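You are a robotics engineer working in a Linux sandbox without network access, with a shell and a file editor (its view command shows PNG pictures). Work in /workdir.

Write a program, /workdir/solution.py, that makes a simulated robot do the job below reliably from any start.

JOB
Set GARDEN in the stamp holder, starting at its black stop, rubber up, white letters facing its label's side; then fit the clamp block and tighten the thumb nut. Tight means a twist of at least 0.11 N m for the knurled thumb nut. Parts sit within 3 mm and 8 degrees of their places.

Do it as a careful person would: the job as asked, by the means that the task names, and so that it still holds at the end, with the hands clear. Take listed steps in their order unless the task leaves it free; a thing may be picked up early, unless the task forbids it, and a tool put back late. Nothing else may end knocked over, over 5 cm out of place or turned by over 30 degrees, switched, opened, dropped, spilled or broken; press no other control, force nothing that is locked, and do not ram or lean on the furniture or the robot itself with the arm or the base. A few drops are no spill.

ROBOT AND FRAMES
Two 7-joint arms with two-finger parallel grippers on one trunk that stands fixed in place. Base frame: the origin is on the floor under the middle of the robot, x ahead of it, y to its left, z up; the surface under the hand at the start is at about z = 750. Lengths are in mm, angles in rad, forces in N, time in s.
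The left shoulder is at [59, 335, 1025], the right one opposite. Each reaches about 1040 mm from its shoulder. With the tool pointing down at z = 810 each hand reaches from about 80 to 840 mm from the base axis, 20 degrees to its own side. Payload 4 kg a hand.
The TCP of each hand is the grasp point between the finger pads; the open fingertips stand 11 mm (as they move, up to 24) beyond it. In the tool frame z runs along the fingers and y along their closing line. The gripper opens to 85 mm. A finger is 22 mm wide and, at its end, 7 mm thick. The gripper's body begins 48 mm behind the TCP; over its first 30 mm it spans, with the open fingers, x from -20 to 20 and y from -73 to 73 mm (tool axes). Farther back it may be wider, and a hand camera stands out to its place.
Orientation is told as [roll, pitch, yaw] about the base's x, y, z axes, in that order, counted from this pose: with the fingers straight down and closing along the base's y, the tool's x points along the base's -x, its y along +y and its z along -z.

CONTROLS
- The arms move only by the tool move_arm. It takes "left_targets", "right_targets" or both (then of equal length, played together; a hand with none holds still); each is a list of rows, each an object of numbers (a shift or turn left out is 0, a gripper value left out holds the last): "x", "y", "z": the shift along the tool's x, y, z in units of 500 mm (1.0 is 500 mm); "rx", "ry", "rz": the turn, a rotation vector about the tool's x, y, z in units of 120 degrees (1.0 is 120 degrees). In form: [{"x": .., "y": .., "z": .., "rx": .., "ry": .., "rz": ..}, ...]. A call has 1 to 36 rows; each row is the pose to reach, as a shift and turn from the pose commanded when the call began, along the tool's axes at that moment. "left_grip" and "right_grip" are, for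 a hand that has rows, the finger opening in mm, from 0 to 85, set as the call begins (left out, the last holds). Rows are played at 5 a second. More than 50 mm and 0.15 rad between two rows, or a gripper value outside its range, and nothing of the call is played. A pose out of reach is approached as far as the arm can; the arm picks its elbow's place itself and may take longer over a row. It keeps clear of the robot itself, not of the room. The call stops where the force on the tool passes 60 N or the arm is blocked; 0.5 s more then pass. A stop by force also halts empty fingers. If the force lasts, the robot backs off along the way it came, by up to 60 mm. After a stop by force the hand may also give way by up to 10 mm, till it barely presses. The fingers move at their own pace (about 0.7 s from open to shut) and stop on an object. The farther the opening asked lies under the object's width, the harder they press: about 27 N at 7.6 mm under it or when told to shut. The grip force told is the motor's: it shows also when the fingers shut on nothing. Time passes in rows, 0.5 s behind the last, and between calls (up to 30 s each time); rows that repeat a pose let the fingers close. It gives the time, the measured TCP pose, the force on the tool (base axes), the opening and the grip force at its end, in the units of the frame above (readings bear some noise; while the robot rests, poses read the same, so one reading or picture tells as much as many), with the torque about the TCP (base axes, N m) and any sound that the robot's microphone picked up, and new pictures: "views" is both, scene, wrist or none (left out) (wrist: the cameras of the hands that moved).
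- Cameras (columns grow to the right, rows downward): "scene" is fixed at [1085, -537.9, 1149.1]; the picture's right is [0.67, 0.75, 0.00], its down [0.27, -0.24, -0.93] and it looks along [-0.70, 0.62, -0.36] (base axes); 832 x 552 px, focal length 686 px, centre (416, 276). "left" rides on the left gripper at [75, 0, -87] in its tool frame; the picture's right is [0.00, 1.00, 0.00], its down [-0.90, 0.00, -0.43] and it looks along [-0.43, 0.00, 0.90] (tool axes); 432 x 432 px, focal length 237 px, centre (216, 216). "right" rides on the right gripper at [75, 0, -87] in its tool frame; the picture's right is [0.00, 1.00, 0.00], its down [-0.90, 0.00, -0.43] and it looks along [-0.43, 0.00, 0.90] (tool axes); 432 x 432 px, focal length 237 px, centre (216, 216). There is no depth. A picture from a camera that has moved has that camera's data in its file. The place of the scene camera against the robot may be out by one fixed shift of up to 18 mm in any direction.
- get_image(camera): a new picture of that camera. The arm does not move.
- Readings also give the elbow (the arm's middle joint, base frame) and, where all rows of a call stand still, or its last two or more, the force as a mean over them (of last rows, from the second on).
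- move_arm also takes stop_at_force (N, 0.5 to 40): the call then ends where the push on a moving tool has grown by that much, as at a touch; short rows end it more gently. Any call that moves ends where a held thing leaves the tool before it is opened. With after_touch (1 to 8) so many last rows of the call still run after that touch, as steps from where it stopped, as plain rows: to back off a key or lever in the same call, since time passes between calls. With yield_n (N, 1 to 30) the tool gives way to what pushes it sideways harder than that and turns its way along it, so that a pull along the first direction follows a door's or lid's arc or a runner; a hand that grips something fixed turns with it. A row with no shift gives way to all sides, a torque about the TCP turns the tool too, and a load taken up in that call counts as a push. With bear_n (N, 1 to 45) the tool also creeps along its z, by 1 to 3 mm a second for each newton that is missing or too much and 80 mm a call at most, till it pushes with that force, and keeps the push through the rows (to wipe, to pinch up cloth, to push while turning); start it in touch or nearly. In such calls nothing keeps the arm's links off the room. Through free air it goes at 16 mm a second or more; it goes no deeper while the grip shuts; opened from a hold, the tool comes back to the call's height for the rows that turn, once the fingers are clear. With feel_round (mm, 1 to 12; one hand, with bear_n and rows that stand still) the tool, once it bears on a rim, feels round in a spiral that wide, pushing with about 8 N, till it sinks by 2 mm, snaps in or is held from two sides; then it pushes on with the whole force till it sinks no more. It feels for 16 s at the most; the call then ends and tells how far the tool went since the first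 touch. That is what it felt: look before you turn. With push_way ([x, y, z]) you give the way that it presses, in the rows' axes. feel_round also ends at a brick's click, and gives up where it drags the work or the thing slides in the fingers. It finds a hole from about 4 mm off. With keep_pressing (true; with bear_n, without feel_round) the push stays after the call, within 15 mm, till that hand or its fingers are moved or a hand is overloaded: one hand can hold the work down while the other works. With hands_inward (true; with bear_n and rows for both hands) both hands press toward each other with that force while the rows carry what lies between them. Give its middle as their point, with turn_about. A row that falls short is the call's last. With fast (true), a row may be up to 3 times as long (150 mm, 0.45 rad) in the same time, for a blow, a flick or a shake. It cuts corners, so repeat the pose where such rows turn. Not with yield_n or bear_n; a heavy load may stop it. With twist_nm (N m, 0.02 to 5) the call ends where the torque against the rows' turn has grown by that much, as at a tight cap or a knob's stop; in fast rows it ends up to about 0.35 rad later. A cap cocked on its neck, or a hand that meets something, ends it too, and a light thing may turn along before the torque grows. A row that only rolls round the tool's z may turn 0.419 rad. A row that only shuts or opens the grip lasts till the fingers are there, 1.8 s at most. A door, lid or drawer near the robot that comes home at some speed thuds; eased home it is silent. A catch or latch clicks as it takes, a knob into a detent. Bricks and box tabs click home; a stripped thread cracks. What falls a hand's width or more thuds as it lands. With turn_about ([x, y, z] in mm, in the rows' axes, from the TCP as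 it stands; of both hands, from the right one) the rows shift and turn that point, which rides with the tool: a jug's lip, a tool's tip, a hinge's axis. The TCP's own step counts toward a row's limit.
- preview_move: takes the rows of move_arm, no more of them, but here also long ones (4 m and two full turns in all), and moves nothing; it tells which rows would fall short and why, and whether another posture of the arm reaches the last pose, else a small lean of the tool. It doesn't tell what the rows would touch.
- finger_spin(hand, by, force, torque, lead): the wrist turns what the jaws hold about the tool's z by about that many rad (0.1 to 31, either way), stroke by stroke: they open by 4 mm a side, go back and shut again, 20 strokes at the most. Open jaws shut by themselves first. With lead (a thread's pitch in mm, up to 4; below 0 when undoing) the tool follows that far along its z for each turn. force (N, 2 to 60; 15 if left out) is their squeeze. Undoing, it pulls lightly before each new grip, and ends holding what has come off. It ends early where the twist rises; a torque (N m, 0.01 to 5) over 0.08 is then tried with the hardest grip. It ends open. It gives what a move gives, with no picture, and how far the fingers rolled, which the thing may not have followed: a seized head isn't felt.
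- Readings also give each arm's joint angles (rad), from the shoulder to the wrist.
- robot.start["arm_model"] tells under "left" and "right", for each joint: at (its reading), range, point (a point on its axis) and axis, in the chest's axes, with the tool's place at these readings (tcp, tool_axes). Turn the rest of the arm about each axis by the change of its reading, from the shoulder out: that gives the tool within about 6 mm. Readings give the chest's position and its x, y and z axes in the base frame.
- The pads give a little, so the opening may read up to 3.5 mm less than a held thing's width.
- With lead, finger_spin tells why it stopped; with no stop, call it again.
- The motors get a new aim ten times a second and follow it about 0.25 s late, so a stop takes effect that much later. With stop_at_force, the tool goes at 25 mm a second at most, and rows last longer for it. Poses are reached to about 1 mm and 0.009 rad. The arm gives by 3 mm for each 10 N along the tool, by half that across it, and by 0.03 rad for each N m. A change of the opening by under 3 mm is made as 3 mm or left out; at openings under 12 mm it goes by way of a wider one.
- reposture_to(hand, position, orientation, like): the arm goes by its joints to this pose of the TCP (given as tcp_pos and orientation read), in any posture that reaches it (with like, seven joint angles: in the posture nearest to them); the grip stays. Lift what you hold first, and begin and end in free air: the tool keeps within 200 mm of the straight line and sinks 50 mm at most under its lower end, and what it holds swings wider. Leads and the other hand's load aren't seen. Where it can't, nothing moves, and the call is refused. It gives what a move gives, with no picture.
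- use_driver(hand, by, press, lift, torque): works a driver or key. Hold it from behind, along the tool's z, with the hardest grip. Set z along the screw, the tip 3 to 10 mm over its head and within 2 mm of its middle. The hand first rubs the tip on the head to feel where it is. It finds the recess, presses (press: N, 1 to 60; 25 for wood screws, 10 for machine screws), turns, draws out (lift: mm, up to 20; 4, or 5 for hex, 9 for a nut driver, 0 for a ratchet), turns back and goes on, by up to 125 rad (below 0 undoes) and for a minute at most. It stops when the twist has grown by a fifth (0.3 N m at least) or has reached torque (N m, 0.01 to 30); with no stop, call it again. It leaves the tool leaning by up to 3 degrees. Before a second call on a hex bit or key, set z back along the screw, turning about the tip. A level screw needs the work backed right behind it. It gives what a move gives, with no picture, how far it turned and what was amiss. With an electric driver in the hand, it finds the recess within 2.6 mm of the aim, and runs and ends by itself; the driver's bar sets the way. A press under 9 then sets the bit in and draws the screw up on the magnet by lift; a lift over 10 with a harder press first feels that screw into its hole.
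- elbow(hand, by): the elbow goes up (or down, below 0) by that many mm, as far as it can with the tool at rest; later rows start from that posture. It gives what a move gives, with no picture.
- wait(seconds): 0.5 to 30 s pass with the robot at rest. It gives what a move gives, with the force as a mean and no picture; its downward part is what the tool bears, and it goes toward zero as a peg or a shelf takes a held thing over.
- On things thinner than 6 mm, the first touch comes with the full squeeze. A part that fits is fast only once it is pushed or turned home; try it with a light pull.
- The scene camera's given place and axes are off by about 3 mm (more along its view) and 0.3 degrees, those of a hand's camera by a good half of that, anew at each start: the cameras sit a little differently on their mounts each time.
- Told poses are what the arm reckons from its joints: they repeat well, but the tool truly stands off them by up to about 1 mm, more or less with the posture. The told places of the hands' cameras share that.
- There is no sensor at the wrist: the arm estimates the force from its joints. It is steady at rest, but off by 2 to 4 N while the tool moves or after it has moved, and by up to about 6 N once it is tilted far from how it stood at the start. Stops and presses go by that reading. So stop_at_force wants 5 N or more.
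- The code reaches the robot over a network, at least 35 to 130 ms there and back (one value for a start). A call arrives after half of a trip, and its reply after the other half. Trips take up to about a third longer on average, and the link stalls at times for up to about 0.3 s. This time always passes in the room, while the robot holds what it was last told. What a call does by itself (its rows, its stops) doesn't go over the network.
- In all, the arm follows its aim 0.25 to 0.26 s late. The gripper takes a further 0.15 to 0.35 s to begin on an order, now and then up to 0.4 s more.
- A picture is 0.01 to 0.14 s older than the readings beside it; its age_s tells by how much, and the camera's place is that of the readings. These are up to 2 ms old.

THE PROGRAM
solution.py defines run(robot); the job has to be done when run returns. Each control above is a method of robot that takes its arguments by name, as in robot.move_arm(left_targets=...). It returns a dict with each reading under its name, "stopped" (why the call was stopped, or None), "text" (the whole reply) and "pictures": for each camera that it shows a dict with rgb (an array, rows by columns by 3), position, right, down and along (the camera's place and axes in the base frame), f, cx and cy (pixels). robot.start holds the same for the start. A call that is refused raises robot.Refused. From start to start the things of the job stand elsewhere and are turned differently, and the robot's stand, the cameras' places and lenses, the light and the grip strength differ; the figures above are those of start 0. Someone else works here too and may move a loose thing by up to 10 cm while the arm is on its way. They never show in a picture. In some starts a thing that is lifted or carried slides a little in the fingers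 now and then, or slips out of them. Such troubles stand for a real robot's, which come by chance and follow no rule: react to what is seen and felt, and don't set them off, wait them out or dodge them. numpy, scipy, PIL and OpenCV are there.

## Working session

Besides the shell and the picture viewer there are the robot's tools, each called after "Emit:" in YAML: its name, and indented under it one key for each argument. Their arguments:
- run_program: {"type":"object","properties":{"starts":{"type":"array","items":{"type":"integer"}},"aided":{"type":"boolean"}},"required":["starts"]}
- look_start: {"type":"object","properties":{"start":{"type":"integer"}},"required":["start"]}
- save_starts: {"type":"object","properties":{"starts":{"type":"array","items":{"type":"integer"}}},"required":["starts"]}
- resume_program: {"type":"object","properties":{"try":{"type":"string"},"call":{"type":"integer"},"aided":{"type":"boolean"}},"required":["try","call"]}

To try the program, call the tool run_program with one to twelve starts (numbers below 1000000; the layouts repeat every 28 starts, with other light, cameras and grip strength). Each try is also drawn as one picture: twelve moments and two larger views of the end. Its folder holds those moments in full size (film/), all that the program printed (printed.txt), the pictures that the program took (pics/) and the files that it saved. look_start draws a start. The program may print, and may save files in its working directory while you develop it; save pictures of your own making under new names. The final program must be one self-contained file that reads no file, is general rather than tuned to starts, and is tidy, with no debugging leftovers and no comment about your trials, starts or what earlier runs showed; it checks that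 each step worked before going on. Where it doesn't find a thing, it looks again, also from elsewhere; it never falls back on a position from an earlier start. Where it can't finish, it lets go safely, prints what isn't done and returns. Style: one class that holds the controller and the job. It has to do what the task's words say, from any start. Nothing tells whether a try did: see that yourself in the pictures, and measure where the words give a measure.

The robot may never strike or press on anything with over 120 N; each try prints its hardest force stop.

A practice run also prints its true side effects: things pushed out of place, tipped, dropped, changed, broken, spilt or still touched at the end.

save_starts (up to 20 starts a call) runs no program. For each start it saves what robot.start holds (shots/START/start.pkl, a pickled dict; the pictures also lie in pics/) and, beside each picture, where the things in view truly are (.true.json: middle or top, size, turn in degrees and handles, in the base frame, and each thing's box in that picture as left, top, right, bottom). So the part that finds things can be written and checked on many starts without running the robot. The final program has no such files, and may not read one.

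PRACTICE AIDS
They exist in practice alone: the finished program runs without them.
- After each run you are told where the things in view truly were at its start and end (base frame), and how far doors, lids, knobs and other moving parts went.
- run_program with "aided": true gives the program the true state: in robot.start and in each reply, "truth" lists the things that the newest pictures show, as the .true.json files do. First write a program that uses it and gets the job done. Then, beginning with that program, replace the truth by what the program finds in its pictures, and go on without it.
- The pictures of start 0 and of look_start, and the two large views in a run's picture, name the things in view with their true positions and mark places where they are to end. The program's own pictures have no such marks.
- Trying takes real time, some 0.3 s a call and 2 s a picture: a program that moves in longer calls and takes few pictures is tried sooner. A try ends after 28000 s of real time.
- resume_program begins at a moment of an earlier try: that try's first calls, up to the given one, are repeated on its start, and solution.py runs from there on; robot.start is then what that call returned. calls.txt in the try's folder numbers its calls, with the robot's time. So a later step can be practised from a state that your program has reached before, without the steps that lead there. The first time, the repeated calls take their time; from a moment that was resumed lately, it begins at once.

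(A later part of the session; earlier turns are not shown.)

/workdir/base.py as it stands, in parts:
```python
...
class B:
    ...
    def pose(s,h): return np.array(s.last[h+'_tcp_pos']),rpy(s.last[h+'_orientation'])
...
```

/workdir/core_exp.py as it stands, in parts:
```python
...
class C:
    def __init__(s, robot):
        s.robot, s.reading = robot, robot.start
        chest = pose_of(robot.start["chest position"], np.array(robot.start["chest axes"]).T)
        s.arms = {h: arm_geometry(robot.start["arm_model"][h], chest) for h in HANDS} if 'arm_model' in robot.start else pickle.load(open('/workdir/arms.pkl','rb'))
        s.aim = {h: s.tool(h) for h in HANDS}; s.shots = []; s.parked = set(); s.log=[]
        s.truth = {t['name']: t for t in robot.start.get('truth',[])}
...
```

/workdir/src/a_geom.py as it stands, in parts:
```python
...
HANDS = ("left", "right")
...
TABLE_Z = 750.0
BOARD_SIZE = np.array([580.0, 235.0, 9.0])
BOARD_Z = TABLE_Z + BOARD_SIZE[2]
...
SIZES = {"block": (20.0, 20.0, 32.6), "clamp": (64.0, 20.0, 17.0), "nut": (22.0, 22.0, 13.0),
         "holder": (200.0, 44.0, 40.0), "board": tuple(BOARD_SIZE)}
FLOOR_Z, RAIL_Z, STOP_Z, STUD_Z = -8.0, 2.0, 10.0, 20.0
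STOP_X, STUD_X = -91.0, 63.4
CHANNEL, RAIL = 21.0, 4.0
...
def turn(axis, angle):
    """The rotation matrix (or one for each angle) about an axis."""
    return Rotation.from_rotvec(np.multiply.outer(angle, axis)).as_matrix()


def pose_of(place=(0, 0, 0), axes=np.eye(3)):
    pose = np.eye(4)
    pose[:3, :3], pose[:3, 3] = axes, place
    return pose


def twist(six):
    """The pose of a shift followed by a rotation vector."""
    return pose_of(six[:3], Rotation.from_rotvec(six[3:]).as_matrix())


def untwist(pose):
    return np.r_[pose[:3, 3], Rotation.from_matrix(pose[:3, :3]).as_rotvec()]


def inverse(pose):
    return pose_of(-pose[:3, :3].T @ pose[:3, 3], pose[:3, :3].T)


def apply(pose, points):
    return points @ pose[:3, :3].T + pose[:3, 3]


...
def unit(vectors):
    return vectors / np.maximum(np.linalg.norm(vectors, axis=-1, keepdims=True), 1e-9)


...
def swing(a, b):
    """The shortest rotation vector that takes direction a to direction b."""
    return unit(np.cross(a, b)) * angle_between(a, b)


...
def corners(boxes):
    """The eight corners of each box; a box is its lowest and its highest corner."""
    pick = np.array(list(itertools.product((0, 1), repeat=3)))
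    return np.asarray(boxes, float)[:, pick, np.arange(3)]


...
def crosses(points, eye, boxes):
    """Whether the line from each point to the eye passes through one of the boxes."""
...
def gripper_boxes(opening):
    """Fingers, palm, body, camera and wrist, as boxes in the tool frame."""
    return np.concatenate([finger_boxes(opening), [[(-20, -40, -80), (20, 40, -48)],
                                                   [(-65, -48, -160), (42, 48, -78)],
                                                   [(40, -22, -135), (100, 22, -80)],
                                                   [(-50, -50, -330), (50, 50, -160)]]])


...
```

View /workdir/v/a.png

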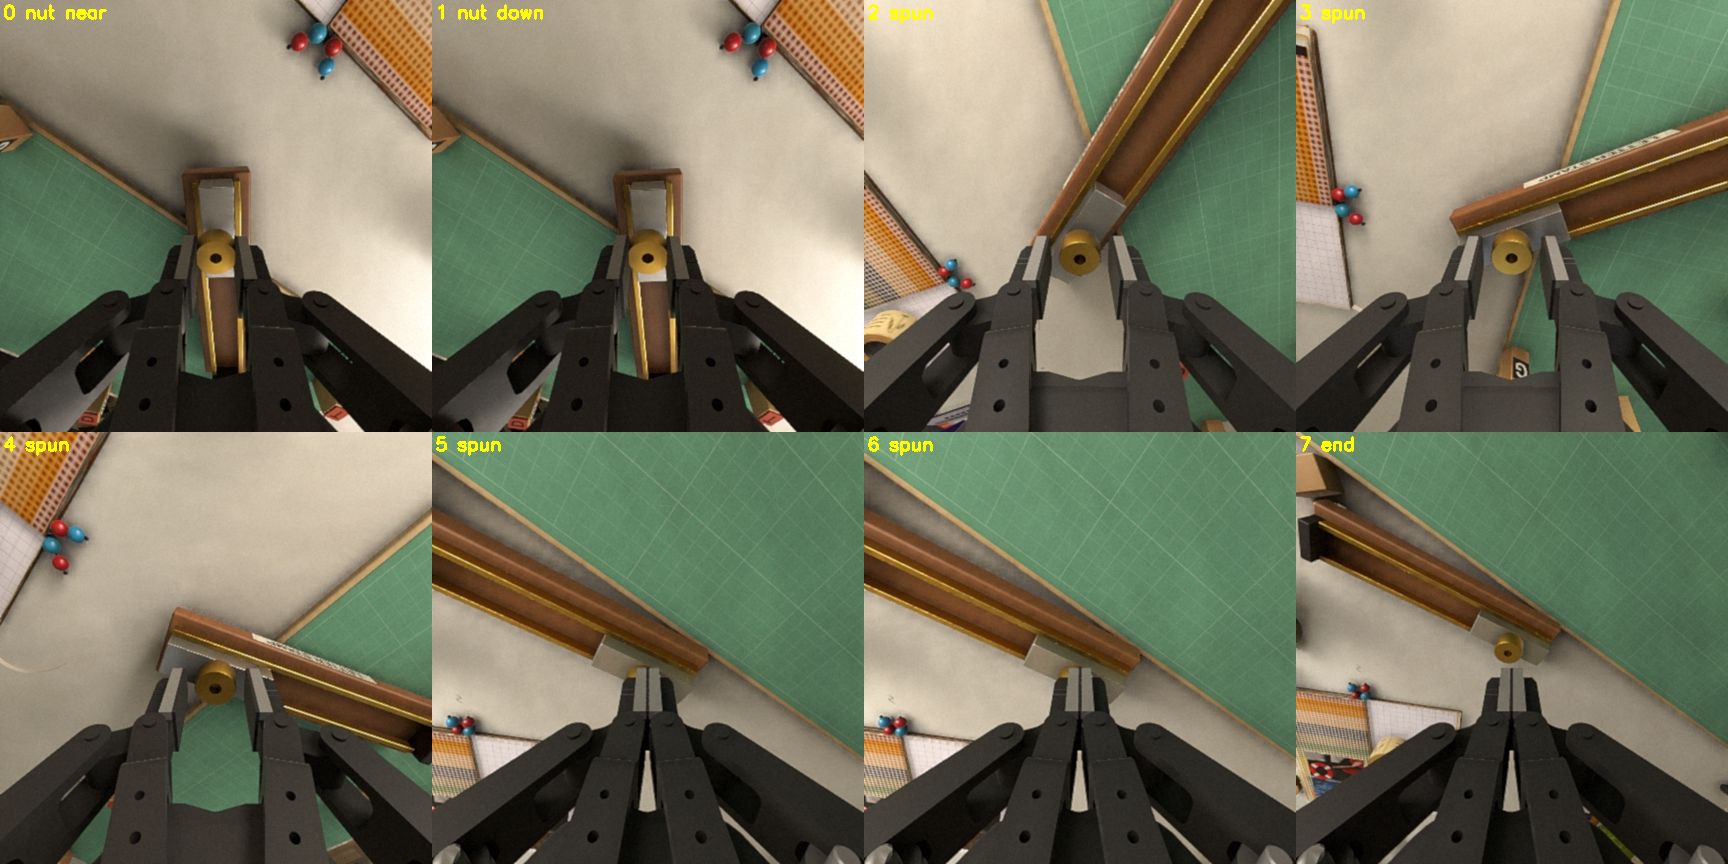

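```bash
cd /workdir && sed -i 's/^FLOOR_Z, RAIL_Z, STOP_Z, STUD_Z = .*/FLOOR_Z, RAIL_Z, STOP_Z, STUD_Z = -6.0, 2.0, 10.0, 20.0/' src/a_geom.py && cat > src/b_models.py <<'E'


# --------------------------------------------------------------------------- models of the parts

# Each colour is a middle and a spread of log(red / green) and log(green / blue).
COLOURS = {"green": (-0.30, 0.22, 0.13, 0.15), "red": (0.66, 0.27, 0.20, 0.20),
           "wood": (0.20, 0.43, 0.11, 0.15), "brown": (0.36, 0.38, 0.11, 0.17),
           "brass": (0.25, 0.80, 0.16, 0.27), "grey": (0.02, 0.09, 0.12, 0.11)}
LAYERS = list(COLOURS) + ["dark", "bare"]
BINS = 8


def box_edges(box, counts, bottom=True):
    """Samples along a box's edges: place, tangent and the normals of the two faces that meet."""
    box, rows = np.array(box, float), []
    for a, side_b, side_c in itertools.product(range(3), (0, 1), (0, 1)):
        b, c = (a + 1) % 3, (a + 2) % 3
        normals = np.eye(3)[[b, c]] * [[2 * side_b - 1], [2 * side_c - 1]]
        if bottom or normals[:, 2].min() >= 0:
            for share in 0.08 + 0.84 * (np.arange(counts[a]) + 0.5) / max(counts[a], 1):
                place = box[0] + share * (box[1] - box[0])
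                place[b], place[c] = box[side_b, b], box[side_c, c]
                rows.append([place, np.eye(3)[a], *normals])
    return rows


def spokes(count):
    return turn(Z, np.arange(count) * 2 * np.pi / count)[:, :, 0]


def rim_edges(middle, radius, facing, count, hole=False):
    """Samples round the rim of a cylinder or a hole whose end faces up (1) or down (-1)."""
    return [[middle + radius * out, np.cross(Z, out), facing * Z, facing * Z if hole else out]
            for out in spokes(count)]


def outline_edges(middle, radius, heights, count=24):
    """Samples on a cylinder's side; they show only where it turns away from the eye."""
    half = turn(Z, np.pi / count)
    return [[middle + radius * out + height * Z, Z, half @ out, half.T @ out]
            for out in spokes(count) for height in heights]


def patch(colour, normal, xs, ys, zs):
    """Samples of a face: place, normal and the layer of its colour."""
    return [np.r_[place, normal, LAYERS.index(colour)] for place in itertools.product(xs, ys, zs)]


def model_of(boxes, creases, paint, outlines=()):
    edges = np.array([*creases, *outlines], float)
    paint = np.array(paint)
    return SimpleNamespace(
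        boxes=np.array(boxes, float), points=edges[:, 0], tangents=edges[:, 1], normals=edges[:, 2:],
        smooth=np.arange(len(edges)) >= len(creases),
        spots=paint[:, :3], facing=paint[:, 3:6], layers=paint[:, 6].astype(int))


def solid(kind):
    return np.outer((-0.5, 0.5), SIZES[kind])


def block_model():
    x, _, z = solid("block")[1]
    paint = patch("red", Z, (-7, 7), (-7, 0, 7), [z]) + patch("wood", -Z, (-5, 5), (-5, 5), [-z])
    for side in (-1, 1):
        paint += patch("wood", side * X, [side * x], (-5, 5), (-12, -7))
        paint += patch("wood", side * Y, (-5, 5), [side * x], (-12, -7))
    return model_of([solid("block")], box_edges(solid("block"), (5, 5, 7)), paint)


def clamp_model():
    _, y, z = solid("clamp")[1]
    along = (-26, -17, -9, 9, 17, 26)
    edges, paint = box_edges(solid("clamp"), (12, 5, 3)), []
    for side in (-1, 1):
        edges += rim_edges(side * z * Z, 3.5, side, 10, hole=True)
        paint += patch("grey", side * Z, along, (-5, 5), [side * z])
        paint += patch("grey", side * Y, along, [side * y], [0])
    return model_of([solid("clamp")], edges, paint)


def nut_model():
    radius, _, z = solid("nut")[1]
    edges = []
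    paint = [np.r_[radius * out, out, LAYERS.index("brass")] for out in spokes(12)]
    for side in (-1, 1):
        edges += rim_edges(side * z * Z, radius, side, 24) + rim_edges(side * z * Z, 3, side, 8, True)
        paint += patch("brass", side * Z, (-5, 5), (-5, 0, 5), [side * z])
    core = solid("nut") * (0.7, 0.7, 1)
    return model_of([core], edges, paint, outline_edges(0 * Z, radius, (-3.5, 0, 3.5)))


def holder_model():
    x, y, z = solid("holder")[1]
    inner, outer = CHANNEL / 2, CHANNEL / 2 + RAIL
    base = [(-x, -y, -z), (x, y, FLOOR_Z)]
    rails = [[(STOP_X, low, FLOOR_Z), (95, low + RAIL, RAIL_Z)] for low in (-outer, inner)]
    stop = [(STOP_X - 8, -outer, FLOOR_Z), (STOP_X, outer, STOP_Z)]
    stud = [(STUD_X - 2, -2, FLOOR_Z), (STUD_X + 2, 2, STUD_Z)]
    edges = box_edges(base, (12, 8, 0)) + box_edges(stop, (2, 8, 3), False)
    edges += box_edges(rails[0], (16, 0, 0), False) + box_edges(rails[1], (16, 0, 0), False)
    edges += rim_edges(STUD_X * X + STUD_Z * Z, 2.7, 1, 6)
    along = np.arange(-80, 90, 23)
    paint = patch("brown", Z, along, (-18, 0, 18), [FLOOR_Z])
    paint += patch("brass", Z, along[::2], (-inner - 2, inner + 2), [RAIL_Z])
    paint += patch("dark", Z, [STOP_X - 4], (-9, -3, 3, 9), [STOP_Z])
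    return model_of([base, *rails, stop, stud], edges, paint,
                    outline_edges(STUD_X * X, 3, (11, 14, 17), 12))


def board_model():
    x, y, z = solid("board")[1]
    mat = [(4 - x, 4 - y, -z), (x - 4, y - 4, z)]
    along, across, paint = np.linspace(30 - x, x - 30, 8), (-80, 0, 80), []
    for colour, out in (("green", -30), ("green", -10), ("bare", 2), ("bare", 20)):
        paint += patch(colour, Z, along, (-y - out, y + out), [z])
        paint += patch(colour, Z, (-x - out, x + out), across, [z])
    return model_of([solid("board")], box_edges(mat, (24, 12, 0), False), paint)


MODELS = {"block": block_model(), "clamp": clamp_model(), "nut": nut_model(),
          "holder": holder_model(), "board": board_model()}


def part_of(kind, pose):
    return SimpleNamespace(kind=kind, model=MODELS[kind], pose=pose)
E
cat > src/c_vision.py <<'E'


# -------------------------------------------------------------------------------------- pictures

def project(view, points):
    """The pixel and the depth of each point."""
    seen = apply(inverse(view.camera), points) @ view.lens.T
    return seen[..., :2] / np.maximum(seen[..., 2:], 1.0), seen[..., 2]


def sample(image, pixels):
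    """The image's values at an array of pixels."""
    where = pixels.reshape(len(pixels), -1, 2).astype(np.float32)
    values = cv2.remap(image, where, None, cv2.INTER_LINEAR, borderMode=cv2.BORDER_CONSTANT)
    return values.reshape(pixels.shape[:-1] + image.shape[2:])


def cover(view, pose, boxes):
    """The mask of the pixels that some boxes cover."""
    mask = np.zeros(view.rgb.shape[:2], np.uint8)
    for box in apply(pose, corners(boxes)):
        pixels, depth = project(view, box)
        if depth.min() > 1:
            cv2.fillConvexPoly(mask, cv2.convexHull(pixels.round().astype(np.int32)), 1)
    return mask


def edge_layers(logs):
    """For each direction, how plainly an edge runs that way at each pixel, from 0 to 1."""
    dx, dy = (cv2.Sobel(logs, -1, *order, scale=0.125) for order in ((1, 0), (0, 1)))
    even, odd = (cv2.GaussianBlur(part.sum(2), (0, 0), 0.8) for part in (dy * dy - dx * dx, -2 * dx * dy))
    layers = []
    for angle in np.arange(BINS) * 2 * np.pi / BINS:
        along = np.sqrt(np.maximum(even * np.cos(angle) + odd * np.sin(angle) - 0.3 * np.hypot(even, odd), 0))
        layers.append(np.clip((along - 0.012) / (along + 0.04), 0, 1).astype(np.float32))
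    return layers


def view_of(picture, hand, mount, grippers):
    """A picture with its camera and its layers of colours and edges; grippers are masked out."""
    axes = Rotation.from_matrix(np.transpose([picture[key] for key in ("right", "down", "along")]))
    view = SimpleNamespace(
        hand=hand, rgb=picture["rgb"].astype(np.float32),
        camera=pose_of(picture["position"], axes.as_matrix()) @ mount,
        lens=np.array([[picture["f"], 0, picture["cx"] - 0.5], [0, picture["f"], picture["cy"] - 0.5],
                       [0, 0, 1]]))
    hidden = sum(cover(view, tool, boxes) for tool, boxes in grippers)
    view.free = cv2.erode(np.uint8(hidden == 0), np.ones((5, 5)), borderValue=0).astype(np.float32)
    smooth = cv2.GaussianBlur(view.rgb, (0, 0), 0.7)
    logs = np.log(smooth + 12)
    a, b = logs[..., 0] - logs[..., 1], logs[..., 1] - logs[..., 2]
    colours = [np.minimum(1, 1.5 * np.exp(-0.5 * ((a - a0) / da) ** 2 - 0.5 * ((b - b0) / db) ** 2))
               for a0, b0, da, db in COLOURS.values()]
    colours += [np.clip((120 - smooth.max(2)) / 50, 0, 1) * colours[-1], 1 - colours[0]]
    edges = edge_layers(logs)
    disc = cv2.getStructuringElement(cv2.MORPH_ELLIPSE, (5, 5))
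    view.colours, view.sharp = np.float16(colours), np.float16(edges)
    view.wide = np.float16([cv2.blur(cv2.dilate(layer, disc), (3, 3)) for layer in edges])
    return view


def evidence(model, poses, views, sharp=False):
    """For each pose, how well edges and colours match the views, and how much of it they show."""
    sums = np.zeros((2, 2, len(poses)))
    count = len(model.points)
    points = np.r_[model.points, model.spots, model.points + model.tangents]
    points = np.c_[points, np.ones(len(points))].T.astype(np.float32)
    normals = np.r_[model.normals[:, 0], model.normals[:, 1], model.facing]
    offsets = (normals * np.r_[model.points, model.points, model.spots]).sum(1)
    for view in views:
        height, width = view.free.shape
        pixels, depth = project(view, poses[:, :3, 3])
        margin = np.abs(model.boxes).max() * view.lens[0, 0] / np.maximum(depth, 1)
        near = np.flatnonzero((depth > 40) & (np.abs(pixels - view.lens[:2, 2]).max(1) < width / 2 + margin))
        for some in np.array_split(near, len(near) // 1500 + 1) if len(near) else ():
            seen = (view.lens @ inverse(view.camera)[:3] @ poses[some]).astype(np.float32) @ points
            u, v = (seen[:, k] / np.maximum(seen[:, 2], 1) for k in (0, 1))
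            way = cv2.phase(u[:, -count:] - u[:, :count], v[:, -count:] - v[:, :count])
            cell = ((v[:, :-count] + 0.5).clip(0, height - 1).astype(np.int32) * width
                    + (u[:, :-count] + 0.5).clip(0, width - 1).astype(np.int32))
            eye = np.einsum("nji,nj->ni", poses[some, :3, :3], view.camera[:3, 3] - poses[some, :3, 3])
            faces = (eye @ normals.T - offsets) / np.linalg.norm(eye, axis=1)[:, None]
            one, two, front = np.split(faces, (count, 2 * count), axis=1)
            shown = np.c_[np.where(model.smooth, one * two < 0, np.maximum(one, two) > 0.12), front > 0.2]
            weight = shown * view.free.take(cell) * np.minimum(1, (230 / depth[some, None]) ** 2)
            layers = (way * (BINS / np.pi) + 0.5).astype(np.int32) % BINS
            edges = (view.sharp if sharp else view.wide).take(layers * (height * width) + cell[:, :count])
            colours = view.colours.take(model.layers * (height * width) + cell[:, count:])
            for k, (values, share) in enumerate(zip((edges, colours), np.split(weight, [count], axis=1))):
                sums[k, :, some] += np.c_[(values * share).sum(1), share.sum(1)]
    edges, colours = sums[:, 0] / (sums[:, 1] + [[4], [1]])
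    return edges, colours, sums[0, 1] / np.count_nonzero(~model.smooth)


# ---------------------------------------------------------------------------------- finding parts

def half_extent(kind, axes, direction):
    """How far a part with these axes reaches from its middle in a direction."""
    local = np.einsum("...ji,...j->...i", axes, direction) * solid(kind)[1]
    if kind == "nut":
        return np.hypot(local[..., 0], local[..., 1]) + np.abs(local[..., 2])
    return np.abs(local).sum(-1)


def past_edge(board, places):
    """How far places lie outside the board, and the way out over its nearest edge."""
    local = (places[..., :2] - board[:2, 3]) @ board[:2, :2]
    over = np.abs(local) - BOARD_SIZE[:2] / 2
    out = np.sign(local) * (np.arange(2) == over.argmax(-1)[..., None])
    return over.max(-1), out @ board[:3, :2].T


def settle(kind, board, places, axes):
    """The poses of parts at rest: on the board, on the table, or tipped over the board's edge."""
    over, out = past_edge(board, places)
    reach = half_extent(kind, axes, out)
    tipped = (over > 0) & (over < reach)
    tilt = np.arcsin(np.where(tipped, np.minimum(BOARD_SIZE[2] / np.maximum(over + reach, 1), 0.5), 0))
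    ground = np.where(over <= 0, BOARD_Z, np.where(tipped, BOARD_Z - over * np.sin(tilt), TABLE_Z))
    poses = np.tile(np.eye(4), (len(places), 1, 1))
    poses[:, :3, :3] = Rotation.from_rotvec(np.cross(Z, out) * tilt[:, None]).as_matrix() @ axes
    poses[:, :2, 3] = places[:, :2]
    poses[:, 2, 3] = ground + half_extent(kind, axes, Z) * np.cos(tilt)
    return poses


def level(kind, pose):
    """The part's axes, turned the shortest way till it stands on a face."""
    axes = pose[:3, :3]
    if kind == "nut" and abs(axes[2, 2]) < 0.7:
        lean = swing(axes[:, 2], axes[:, 2] * (1, 1, 0))
    else:
        up = np.abs(axes[2]).argmax()
        lean = swing(axes[:, up] * np.sign(axes[2, up]), Z)
    return Rotation.from_rotvec(lean).as_matrix() @ axes


def edge_matches(part, view, others, reach):
    """The part's edge samples that a view shows, the edges found near them, and their weights."""
    model, eye = part.model, view.camera[:3, 3]
    own_eye = apply(inverse(part.pose), eye)
    faces = np.einsum("nkj,nj->nk", model.normals, unit(own_eye - model.points))
    points = apply(part.pose, model.points)
    pixels, depth = project(view, points)
    shown = np.where(model.smooth, faces.prod(1) < 0, faces.max(1) > 0.12) & (depth > 40)
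    shown &= (sample(view.free, pixels) > 0.99) & ~crosses(model.points, own_eye, model.boxes)
    for other in others:
        if other is not part and other.kind != "board" and shown.any():
            back = inverse(other.pose)
            shown &= ~crosses(apply(back, points), apply(back, eye), other.model.boxes)
    if shown.sum() < 5:
        return None
    pixels = pixels[shown]
    along = unit(project(view, points[shown] + model.tangents[shown] @ part.pose[:3, :3].T)[0] - pixels)
    across = along[:, ::-1] * (1, -1)
    steps = np.arange(-reach - 1, reach + 1.01, 0.5)
    strip = (pixels[:, None, None] + steps[:, None, None] * across[:, None, None]
             + np.arange(-1.5, 2)[:, None] * along[:, None, None])
    profile = sample(view.rgb, strip).mean(2)
    slope = np.linalg.norm(profile[:, 2:] - profile[:, :-2], axis=2)
    before, middle, after, steps = slope[:, :-2], slope[:, 1:-1], slope[:, 2:], steps[2:-2]
    peaks = np.sqrt(middle) * ((middle > before) & (middle >= after)) * np.exp(-(steps / reach) ** 2)
    best = np.arange(len(peaks)), peaks.argmax(1)
    bend = np.minimum(before[best] - 2 * middle[best] + after[best], -1e-6)
    offset = steps[best[1]] + (0.25 * (before[best] - after[best]) / bend).clip(-0.5, 0.5)
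    weight = (peaks[best] > 0) * np.clip((middle[best] - 3) / (6 + 0.08 * profile.mean((1, 2))), 0, 1)
    return points[shown], across, offset, weight


def rest_prior(part):
    """Where a loose part is held to be while it is fitted: flat on the board or table if near it."""
    axes = level(part.kind, part.pose)
    ground = part.pose[2, 3] - half_extent(part.kind, axes, Z)
    nearest = TABLE_Z if part.kind == "board" or ground < BOARD_Z - 4.5 else BOARD_Z
    if abs(ground - nearest) < 2.5 and np.linalg.norm(untwist(pose_of(axes=axes.T @ part.pose[:3, :3]))) < 0.08:
        rest = pose_of(part.pose[:3, 3] + (nearest - ground) * Z, axes)
        return rest, np.eye(3), (5, 5, 0.15, 0.002, 0.002, 0.2)
    return part.pose, np.eye(3), (5, 5, 2, 0.08, 0.08, 0.2)


def adjust(parts, views, others=(), prior=rest_prior, reaches=(4, 3, 2, 1.5, 1.5), mounts=None):
    """Moves parts till their edges lie on those in the views; with mounts, the cameras as well."""
    size = 6 * (len(parts) + len(views) + len(HANDS))
    slack = np.tile((0.4, 0.4, 0.4, 0.0015, 0.0015, 0.0015), len(views))
    slack = np.r_[slack, np.tile((2, 2, 2, 0.004, 0.004, 0.004), len(HANDS)) * (1 if mounts else 1e-3)]
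    for reach in reaches:
        matrix, vector, blocks = np.zeros((size, size)), np.zeros(size), []
        for (i, part), (j, view) in itertools.product(enumerate(parts), enumerate(views)):
            matches = edge_matches(part, view, [*parts, *others], reach)
            if matches is None:
                continue
            points, across, offset, weight = matches
            seen = apply(inverse(view.camera), points)
            gain = np.c_[across, -(across * seen[:, :2]).sum(1) / seen[:, 2]] * view.lens[0, 0] / seen[:, 2:]
            pull = gain @ view.camera[:3, :3].T
            by_camera = -np.c_[gain, np.cross(seen, gain)]
            rows = np.c_[pull, np.cross(points - part.pose[:3, 3], pull), by_camera, by_camera]
            slots = np.array([i, len(parts) + j, len(parts) + len(views) + HANDS.index(view.hand)])
            blocks.append(((6 * slots[:, None] + np.arange(6)).ravel(), rows, offset, weight))
        for i, part in enumerate(parts):
            rest, axes, spread = prior(part)
            error = np.r_[rest[:3, 3] - part.pose[:3, 3], untwist(rest @ inverse(part.pose))[3:]]
            rows = np.kron(np.eye(2), axes.T) / np.array(spread)[:, None]
            matrix[6 * i:6 * i + 6, 6 * i:6 * i + 6] = rows.T @ rows
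            vector[6 * i:6 * i + 6] = rows.T @ rows @ error
        cameras = np.arange(6 * len(parts), size)
        matrix[cameras, cameras] = slack ** -2
        if mounts:
            vector[-12:] = -np.concatenate([untwist(mounts[hand]) for hand in HANDS]) * slack[-12:] ** -2
        step = np.zeros(size)
        for scale in (0.6 * reach, 0.3 * reach, 0.25 * reach):
            full_matrix, full_vector = matrix.copy(), vector.copy()
            for slots, rows, offset, weight in blocks:
                trust = weight / (1 + ((offset - rows @ step[slots]) / scale) ** 2) / 0.6 ** 2
                full_matrix[np.ix_(slots, slots)] += rows.T @ (rows * trust[:, None])
                full_vector[slots] += rows.T @ (offset * trust)
            step = np.linalg.solve(full_matrix, full_vector)
        step = step.reshape(-1, 6)
        for part, six in zip(parts, step):
            part.pose = pose_of(part.pose[:3, 3] + six[:3], twist(six)[:3, :3] @ part.pose[:3, :3])
        for hand, six in zip(HANDS, step[-2:]) if mounts else ():
            mounts[hand] = mounts[hand] @ twist(six)
            for view in views:
                if view.hand == hand:
                    view.camera = view.camera @ twist(six)
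E
cat > lib.py <<'E'
import pickle,glob,time,sys
for f in ('a_geom','b_models','c_vision'): exec(compile(open(f'/workdir/src/{f}.py').read(),f,'exec'))
np.set_printoptions(precision=2,suppress=True,linewidth=170)
def load(path,idx=None):
    S=pickle.load(open(path if isinstance(path,str) else f'/workdir/data/{path}.pkl','rb'))
    if idx is not None: S=[S[i] for i in idx]
    V=[view_of(s['pic'],s['cam'],np.eye(4),[(s['tool'],gripper_boxes(s['width'])[:9])]) for s in S]
    return S,V
KIND={'letter':'block','clamp':'clamp','knurled':'nut','stamp':'holder','green':'board'}
def true_parts(truth):
    out={}
    for n,t in truth.items():
        k=KIND.get(n.split()[0])
        if k and ('board' not in n or 'craft' in n):
            p=part_of(k,pose_of(t['centre'],turn(Z,np.radians(t['yaw']))));p.tilt=t['tilt'];p.name=n.split()[1].upper() if k=='block' else k;p.true=p.pose.copy();out[p.name]=p
    return out
def draw(view,parts,k=2):
    im=cv2.resize(view.rgb[...,::-1].astype(np.uint8),None,fx=k,fy=k,interpolation=cv2.INTER_CUBIC)
    for p in parts:
        m=edge_matches(p,view,parts,1.5)
        if m is None: continue
        for u,w in zip(project(view,m[0])[0],m[3]): cv2.circle(im,tuple(((u+.5)*k-.5).round().astype(int)),1 if k>2 else 0,(0,255,255) if w>.5 else (255,0,255),-1)
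    return im
def tile(ims,nc,path='/workdir/v/a.png'):
    ims=list(ims)
    while len(ims)%nc: ims.append(ims[0]*0)
    cv2.imwrite(path,np.vstack([np.hstack(ims[i:i+nc]) for i in range(0,len(ims),nc)]))
E
cat > t3.py <<'E'
from lib import *
R={}
for s in (1,6,7,8,13,15,16,17,21,23,26,27):
    t=time.time();S,V=load(s);t1=time.time()
    P=[p for p in true_parts(S[-1]['truth']).values() if not p.tilt]
    M={h:np.eye(4) for h in HANDS}
    adjust(P,V,mounts=M,reaches=(4,4,3,2,1.5,1.5,1.5))
    print(s,round(t1-t,1),round(time.time()-t1,1),*[untwist(M[h])*[1,1,1,1e3,1e3,1e3] for h in HANDS],'err',np.std([(p.pose-p.true)[:2,3] for p in P],0),np.mean([(p.pose-p.true)[:2,3] for p in P],0))
    R[s]=(M,[(p.name,p.kind,p.pose) for p in P])
pickle.dump(R,open('fits.pkl','wb'))
E
python t3.py
```

```text
1 1.4 0.7 [-1.19  1.12 -0.84  1.7   1.33  1.95] [ 1.94  0.93 -1.16  2.96 -1.87  1.64] err [0.67 0.55] [ 0.61 -0.83]
6 1.4 0.9 [ 0.99 -0.98  2.18 -0.8   0.11  1.56] [ 0.28  0.91 -3.46  1.26 -0.81 -3.8 ] err [0.2  0.36] [-0.46 -1.41]
7 1.2 0.8 [-0.51  1.13 -1.61  1.12  1.03 -2.74] [-0.36  1.98  1.09  8.53 -0.63 -6.41] err [0.21 0.76] [-0.25 -0.84]
8 1.2 0.7 [-1.86 -1.23  0.64  0.32  2.41  0.35] [-1.19  1.14  0.82  3.55 -0.6   2.94] err [0.4  0.45] [-0.79 -0.02]
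13 1.1 0.7 [ 1.73  1.34 -2.77  1.71 -0.44 -4.24] [-0.12  1.87  2.05 -0.68  3.52 -0.94] err [0.47 0.45] [ 0.72 -0.2 ]
15 1.1 0.8 [ 0.99  0.74  1.02  3.63 -3.06  0.91] [-0.18 -0.33 -3.42  0.77 -3.67  3.97] err [0.44 0.43] [0.37 0.57]
16 1.1 0.7 [-1.01 -0.2   1.95  3.33  2.84 -1.88] [ 0.46 -0.06  0.02  1.91  0.66  2.75] err [0.43 0.59] [-0.3   0.84]
17 1.1 0.7 [-0.55  2.02 -2.27  3.14 -0.18  1.99] [-1.35  1.21 -4.32  3.98  0.95 -2.37] err [0.28 0.35] [-0.35 -0.19]
21 1.1 0.7 [ 0.81  1.14  0.54 -1.23  4.2   0.67] [-1.37  0.15 -1.35 11.65  1.5  -1.12] err [0.57 0.34] [-0.11 -0.41]
23 1.1 0.7 [-0.04  1.    0.63  3.56  0.54  0.07] [ 1.04  0.22  0.12  0.45 -1.45 -0.7 ] err [0.48 0.48] [0.28 0.48]
26 1.1 0.7 [ 0.46  0.59 -4.06  5.98 -3.11 -2.24] [ 0.26  1.29 -0.97  1.2   0.57 -1.48] err [0.23 0.19] [-0.31 -0.27]
27 1.1 0.7 [-0.26  0.24  0.14  2.5  -3.38 -1.46] [ 0.81  1.13  0.52  2.41 -0.18  0.84] err [0.5  0.38] [0.08 0.43]
```

```bash
cd /workdir && cat > t4.py <<'E'
from lib import *
R=pickle.load(open('fits.pkl','rb'))
K=6
acc={}
def add(key,im,w):
    a=acc.setdefault(key,[0,0]);a[0]=a[0]+im*w[...,None];a[1]=a[1]+w
for s,(M,ps) in R.items():
    S,V=load(s)
    for v in V: v.camera=v.camera@M[v.hand]
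    P=[part_of(k,p) for n,k,p in ps]
    for (n,k,_),p in zip(ps,P):
        if k!='block': continue
        for v in V:
            eye=apply(inverse(p.pose),v.camera[:3,3]);d=np.linalg.norm(eye)
            if d>260: continue
            q=part_of(k,p.pose.copy());adjust([q],[v],[o for o in P if o is not p],reaches=(1.5,1.5))
            for face,(o,ex,ey,nrm,hh) in dict(top=(16.3*Z,X,Y,Z,12),label=(-10*Y,X,Z,-Y,19),back=(10*Y,-X,Z,Y,19),side=(10*X,Y,Z,X,19)).items():
                c=unit(eye-o)@nrm
                if c<(0.7 if face=='top' else 0.42): continue
                xs=(np.arange(-12*K,12*K)+.5)/K;ys=-(np.arange(-hh*K,hh*K)+.5)/K
                pts=apply(q.pose,o+xs[None,:,None]*ex+ys[:,None,None]*ey)
                u,_=project(v,pts);fr=sample(v.free,u)
                if fr.min()<1: continue
                if any(crosses(apply(inverse(t.pose),pts[::12,::12].reshape(-1,3)),apply(inverse(t.pose),v.camera[:3,3]),t.model.boxes).any() for t in P if t is not p and t.kind!='board'): continue
                add((face,n if face in('top','label') else '*'),sample(v.rgb,u),fr*(c/d)**3*1e6)
im={k:a[0]/a[1][...,None] for k,a in acc.items()}
pickle.dump(im,open('faces.pkl','wb'))
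L='GARDENOST'
z=np.zeros((38*K,24*K,3))
top=np.hstack([im.get(('top',l),z[:24*K]) for l in L]+[z[:24*K]]*2);lab=np.hstack([im.get(('label',l),z) for l in L]+[im['back','*'],im['side','*']])
cv2.imwrite('v/a.png',(np.vstack([top,lab])[...,::-1]*1.4).clip(0,255).astype(np.uint8))
E
python t4.py
```

```text
(no output)
```

View /workdir/v/a.png

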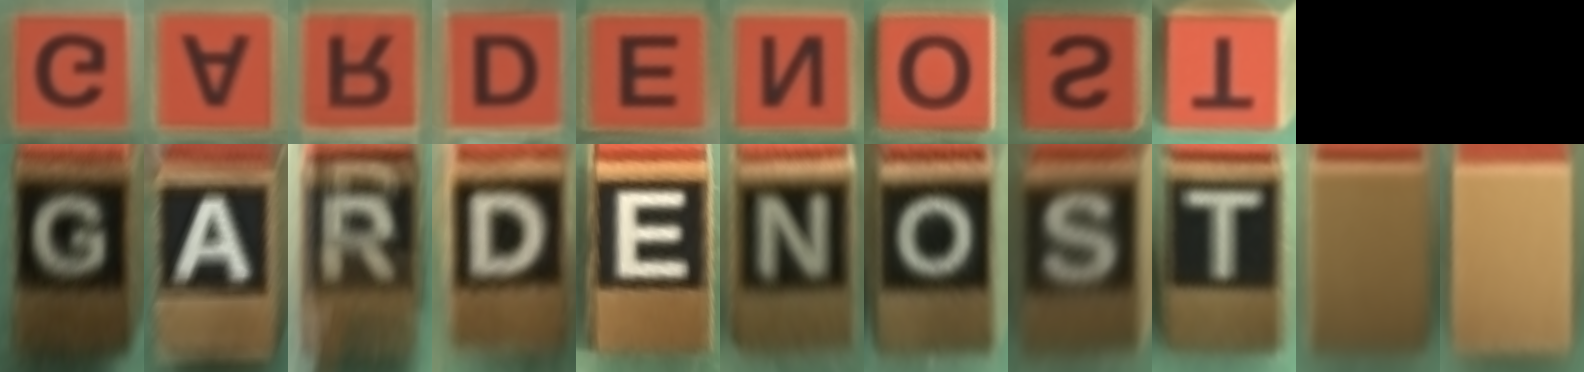

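```bash
cd /workdir && cat > t5.py <<'E'
from lib import *
import matplotlib
E
python -c "import matplotlib" 2>&1; cat > t5.py <<'E'
from lib import *
R=pickle.load(open('fits.pkl','rb'))
acc={}
def add(key,im,w):
    a=acc.setdefault(key,[0,1e-9]);a[0]=a[0]+im*w[...,None];a[1]=a[1]+w
# name: kind, origin, ex, ey, normal, half sizes, scale, mincos
F={'rail':('holder',2*Z,X,Y,Z,(106,28),7,.8),'floor':('holder',-6*Z,X,Y,Z,(106,28),7,.8),'side':('holder',-22*Y,X,Z,-Y,(106,24),7,.4),
   'clamp':('clamp',8.5*Z,X,Y,Z,(36,14),7,.7),'nut':('nut',6.5*Z,X,Y,Z,(14,14),7,.7),'stop':('holder',10*Z-95*X,X,Y,Z,(14,20),7,.7),'stud':('holder',20*Z+63.4*X,X,Y,Z,(14,14),7,.7)}
for s,(M,ps) in R.items():
    S,V=load(s)
    for v in V: v.camera=v.camera@M[v.hand]
    P=[part_of(k,p) for n,k,p in ps]
    for p in P:
        for v in V:
            eye=apply(inverse(p.pose),v.camera[:3,3]);d=np.linalg.norm(eye)
            if d>270 or p.kind in('block','board'): continue
            q=part_of(p.kind,p.pose.copy());adjust([q],[v],[o for o in P if o is not p],reaches=(1.5,1.5))
            for face,(k,o,ex,ey,nrm,(hx,hy),K,mc) in F.items():
                if k!=p.kind: continue
                xs=(np.arange(-hx*K,hx*K)+.5)/K;ys=-(np.arange(-hy*K,hy*K)+.5)/K
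                loc=o+xs[None,:,None]*ex+ys[:,None,None]*ey;c=unit(eye-loc)@nrm
                u,_=project(v,apply(q.pose,loc));fr=sample(v.free,u)
                add(face,sample(v.rgb,u),fr*np.maximum(c-mc,0)*(200/d)**3)
im={k:a[0]/a[1][...,None] for k,a in acc.items()}
pickle.dump(im,open('faces2.pkl','wb'))
W=im['rail'].shape[1]
def pad(a,h,w): return np.pad(a,((0,h-a.shape[0]),(0,w-a.shape[1]),(0,0)))
def ticks(a,K=7):
    a=np.ascontiguousarray((a[...,::-1]*1.3).clip(0,255).astype(np.uint8));h,w=a.shape[:2]
    for x in range(-110,111,10):
        for y in range(-30,31,10): cv2.circle(a,(int(w/2+x*K),int(h/2+y*K)),1,(255,255,0),-1)
    return a
im={k:ticks(a) for k,a in im.items()}
last=pad(np.hstack([pad(im[k],280,im[k].shape[1]+10) for k in('clamp','nut','stop','stud')]),280,W)
cv2.imwrite('v/a.png',np.vstack([im['rail'],im['floor'],im['side'],last]))
E
python t5.py
```

```text
Traceback (most recent call last):
  File "<string>", line 1, in <module>
    import matplotlib
ModuleNotFoundError: No module named 'matplotlib'
```

View /workdir/v/a.png

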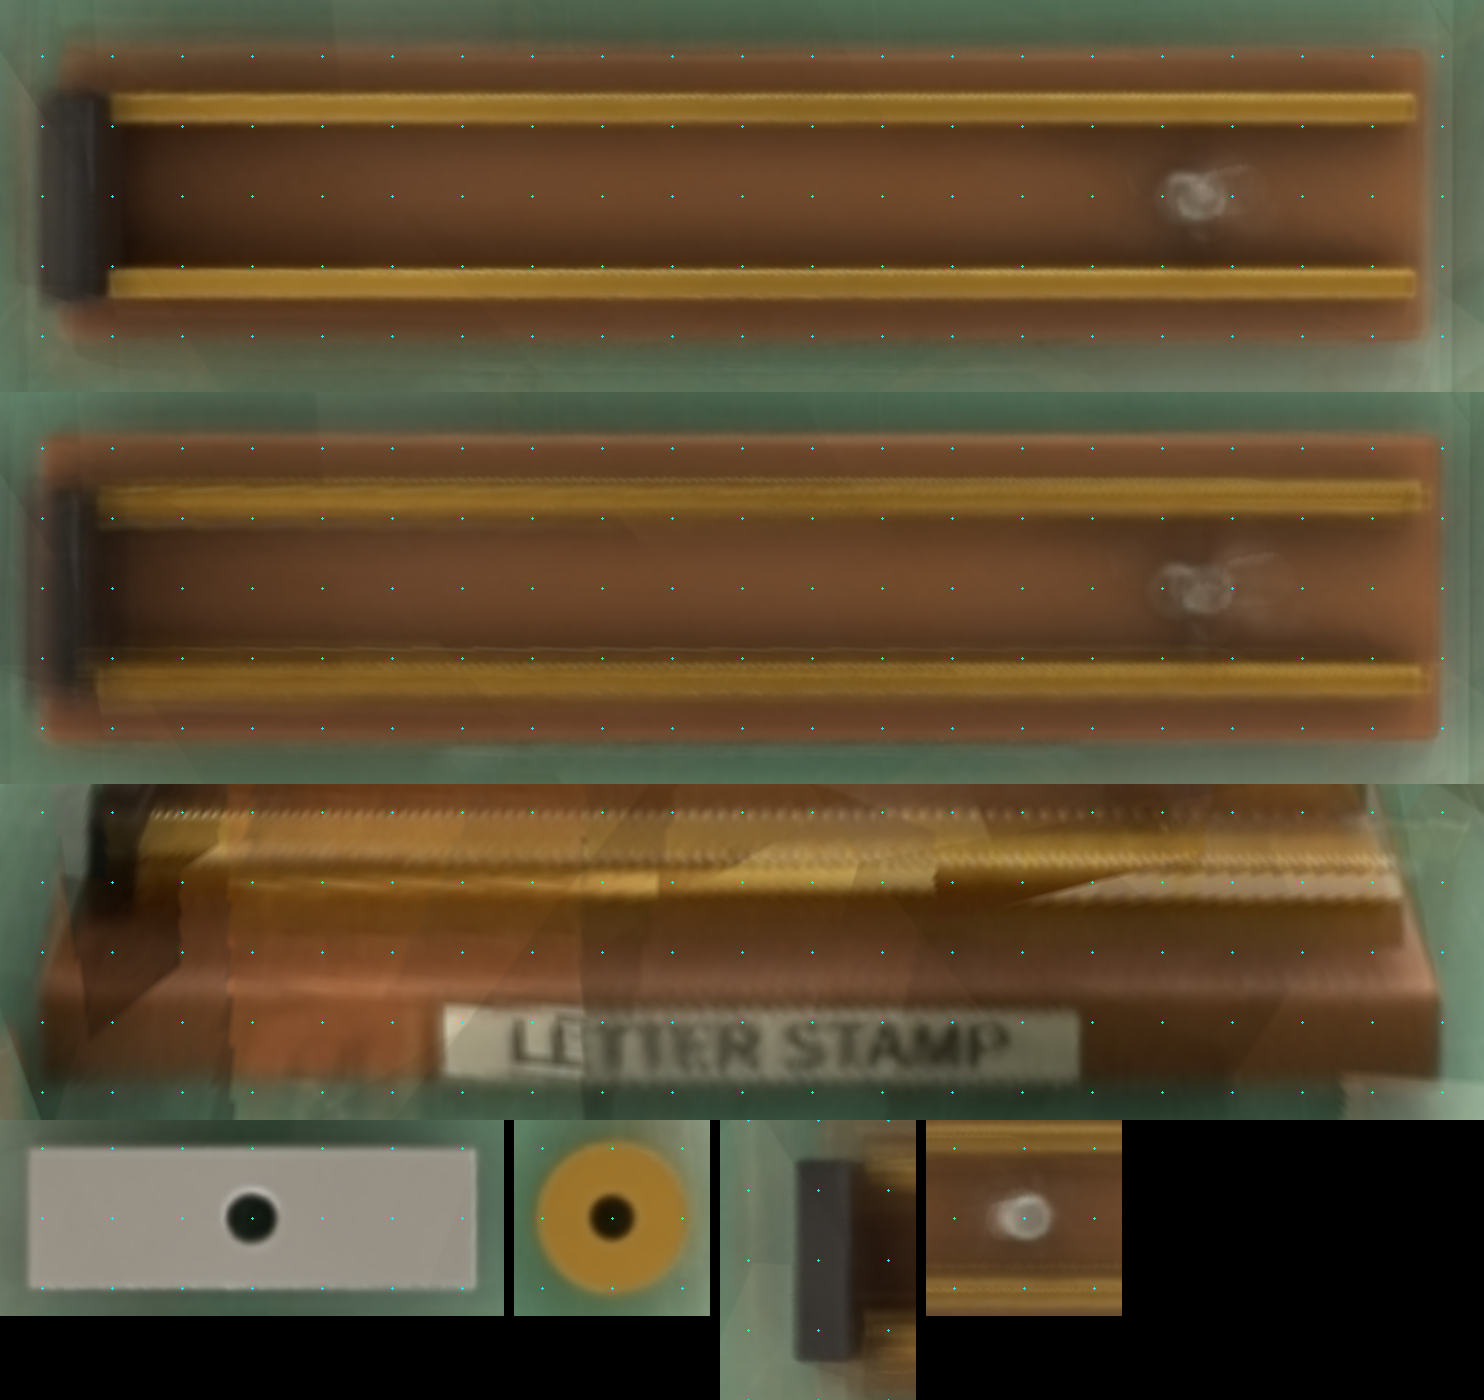

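```bash
cd /workdir && cat > t6.py <<'E'
from lib import *
R=pickle.load(open('fits.pkl','rb'))
acc={}
for s,(M,ps) in R.items():
    S,V=load(s)
    for v in V: v.camera=v.camera@M[v.hand]
    P=[part_of(k,p) for n,k,p in ps]
    adjust(P,V,mounts=M,reaches=(2,1.5,1.5))
    for p in P:
        for v in V:
            d=np.linalg.norm(p.pose[:3,3]-v.camera[:3,3])
            if d>260 and p.kind!='board': continue
            q=part_of(p.kind,p.pose.copy());adjust([q],[v],[o for o in P if o is not p],reaches=(1.5,))
            m=edge_matches(q,v,[o for o in P if o is not p],1.5)
            if m is None: continue
            pts,ac,off,w=m
            seen=apply(inverse(v.camera),pts)
            g=np.c_[ac,-(ac*seen[:,:2]).sum(1)/seen[:,2]]*v.lens[0,0]/seen[:,2:]@v.camera[:3,:3].T@q.pose[:3,:3]
            loc=apply(inverse(q.pose),pts);idx=np.linalg.norm(loc[:,None]-q.model.points,axis=2).argmin(1)
            for i,gi,o,wi in zip(idx,g,off,w):
                P0,T0=q.model.points[i],q.model.tangents[i]
                c=np.array([STUD_X,0,0]) if p.kind=='holder' else np.zeros(3);r=(P0-c)*(1,1,0)
                if p.kind=='nut' or (np.linalg.norm(r)<4 and p.kind!='block'):
                    key=(p.kind,'round',round(np.linalg.norm(r),1),'side' if q.model.smooth[i] else round(P0[2],1));row=[gi@unit(r),gi[2],gi[0]]
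                else:
                    a=np.abs(T0).argmax();sg=np.where(P0<0,-1,1);
                    if p.kind=='holder': sg[0]=1
                    sg[2]=1
                    Q=P0*sg;key=(p.kind,'xyz'[a],*[round(Q[k],1) if k!=a else '.' for k in range(3)]);row=gi*sg*(np.arange(3)!=a)
                acc.setdefault(key,[]).append([*row,o,wi])
for k in sorted(acc,key=str):
    a=np.array(acc[k]);w=a[:,4];x=np.zeros(3)
    for it in range(5):
        ww=w/(1+((a[:,3]-a[:,:3]@x)/.4)**2);x=np.linalg.solve(a[:,:3].T@(a[:,:3]*ww[:,None])+np.eye(3),a[:,:3].T@(a[:,3]*ww))
    print(*k,len(a),'w',w.mean().round(2),x,'mad',np.median(abs(a[:,3]-a[:,:3]@x)[w>.3]).round(2))
E
python t6.py
```

```text
block x . 10.0 -16.3 2118 w 0.89 [ 0.   -0.11  0.09] mad 0.26
block x . 10.0 16.3 4667 w 0.97 [ 0.   -0.15 -0.46] mad 0.3
block y 10.0 . -16.3 2039 w 0.9 [-0.01  0.    0.24] mad 0.27
block y 10.0 . 16.3 4672 w 0.95 [-0.16  0.   -0.44] mad 0.34
block z 10.0 10.0 . 9022 w 0.93 [-0.13 -0.11  0.  ] mad 0.22
board x . 113.5 4.5 3165 w 0.98 [ 0.   -0.03  0.25] mad 0.12
board y 286.0 . 4.5 1304 w 0.99 [-0.01  0.    0.08] mad 0.07
clamp round 3.5 8.5 325 w 1.0 [-0.12 -0.12 -0.05] mad 0.2
clamp x . 10.0 -8.5 312 w 0.84 [ 0.   -0.    0.05] mad 0.12
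clamp x . 10.0 8.5 787 w 0.97 [ 0.    0.05 -0.15] mad 0.16
clamp y 32.0 . -8.5 90 w 0.8 [0.   0.   0.28] mad 0.17
clamp y 32.0 . 8.5 305 w 0.94 [ 0.    0.   -0.28] mad 0.19
clamp z 32.0 10.0 . 207 w 0.85 [-0.1  -0.07  0.  ] mad 0.17
holder round 2.7 20.0 298 w 0.88 [ 0.04 -0.18  0.04] mad 0.61
holder round 3.0 side 312 w 0.87 [0.01 0.   0.19] mad 0.47
holder x . 10.5 2.0 1786 w 0.98 [ 0.    0.02 -0.09] mad 0.24
holder x . 14.5 10.0 159 w 0.95 [ 0.   -0.1  -0.26] mad 0.28
holder x . 14.5 2.0 1773 w 0.97 [ 0.    0.04 -0.05] mad 0.25
holder x . 22.0 -20.0 477 w 0.83 [0.   0.07 1.21] mad 0.39
holder x . 22.0 -6.0 1347 w 0.92 [ 0.   -0.07 -0.5 ] mad 0.34
holder y -100.0 . -20.0 57 w 0.98 [-0.33  0.    0.76] mad 0.23
holder y -100.0 . -6.0 138 w 0.94 [-0.15  0.   -0.54] mad 0.45
holder y -91.0 . 10.0 315 w 0.96 [-0.05  0.   -0.29] mad 0.24
holder y -99.0 . 10.0 297 w 0.86 [ 0.26  0.   -0.56] mad 0.45
holder y 100.0 . -20.0 94 w 0.78 [-0.29  0.    0.13] mad 0.19
holder y 100.0 . -6.0 401 w 0.87 [ 0.03  0.   -0.42] mad 0.25
holder z -91.0 14.5 . 179 w 0.91 [-0.01 -0.22  0.  ] mad 0.33
holder z -99.0 14.5 . 98 w 0.93 [ 0.38 -0.39  0.  ] mad 0.38
nut round 11.0 side 235 w 0.99 [-0.19 -0.   -0.01] mad 0.31
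nut round 11.0 -6.5 324 w 0.82 [-0.38 -0.36  0.02] mad 0.29
nut round 11.0 6.5 922 w 0.98 [-0.3  -0.45 -0.01] mad 0.21
nut round 3.0 6.5 306 w 0.99 [-0.02 -0.34 -0.02] mad 0.21
```

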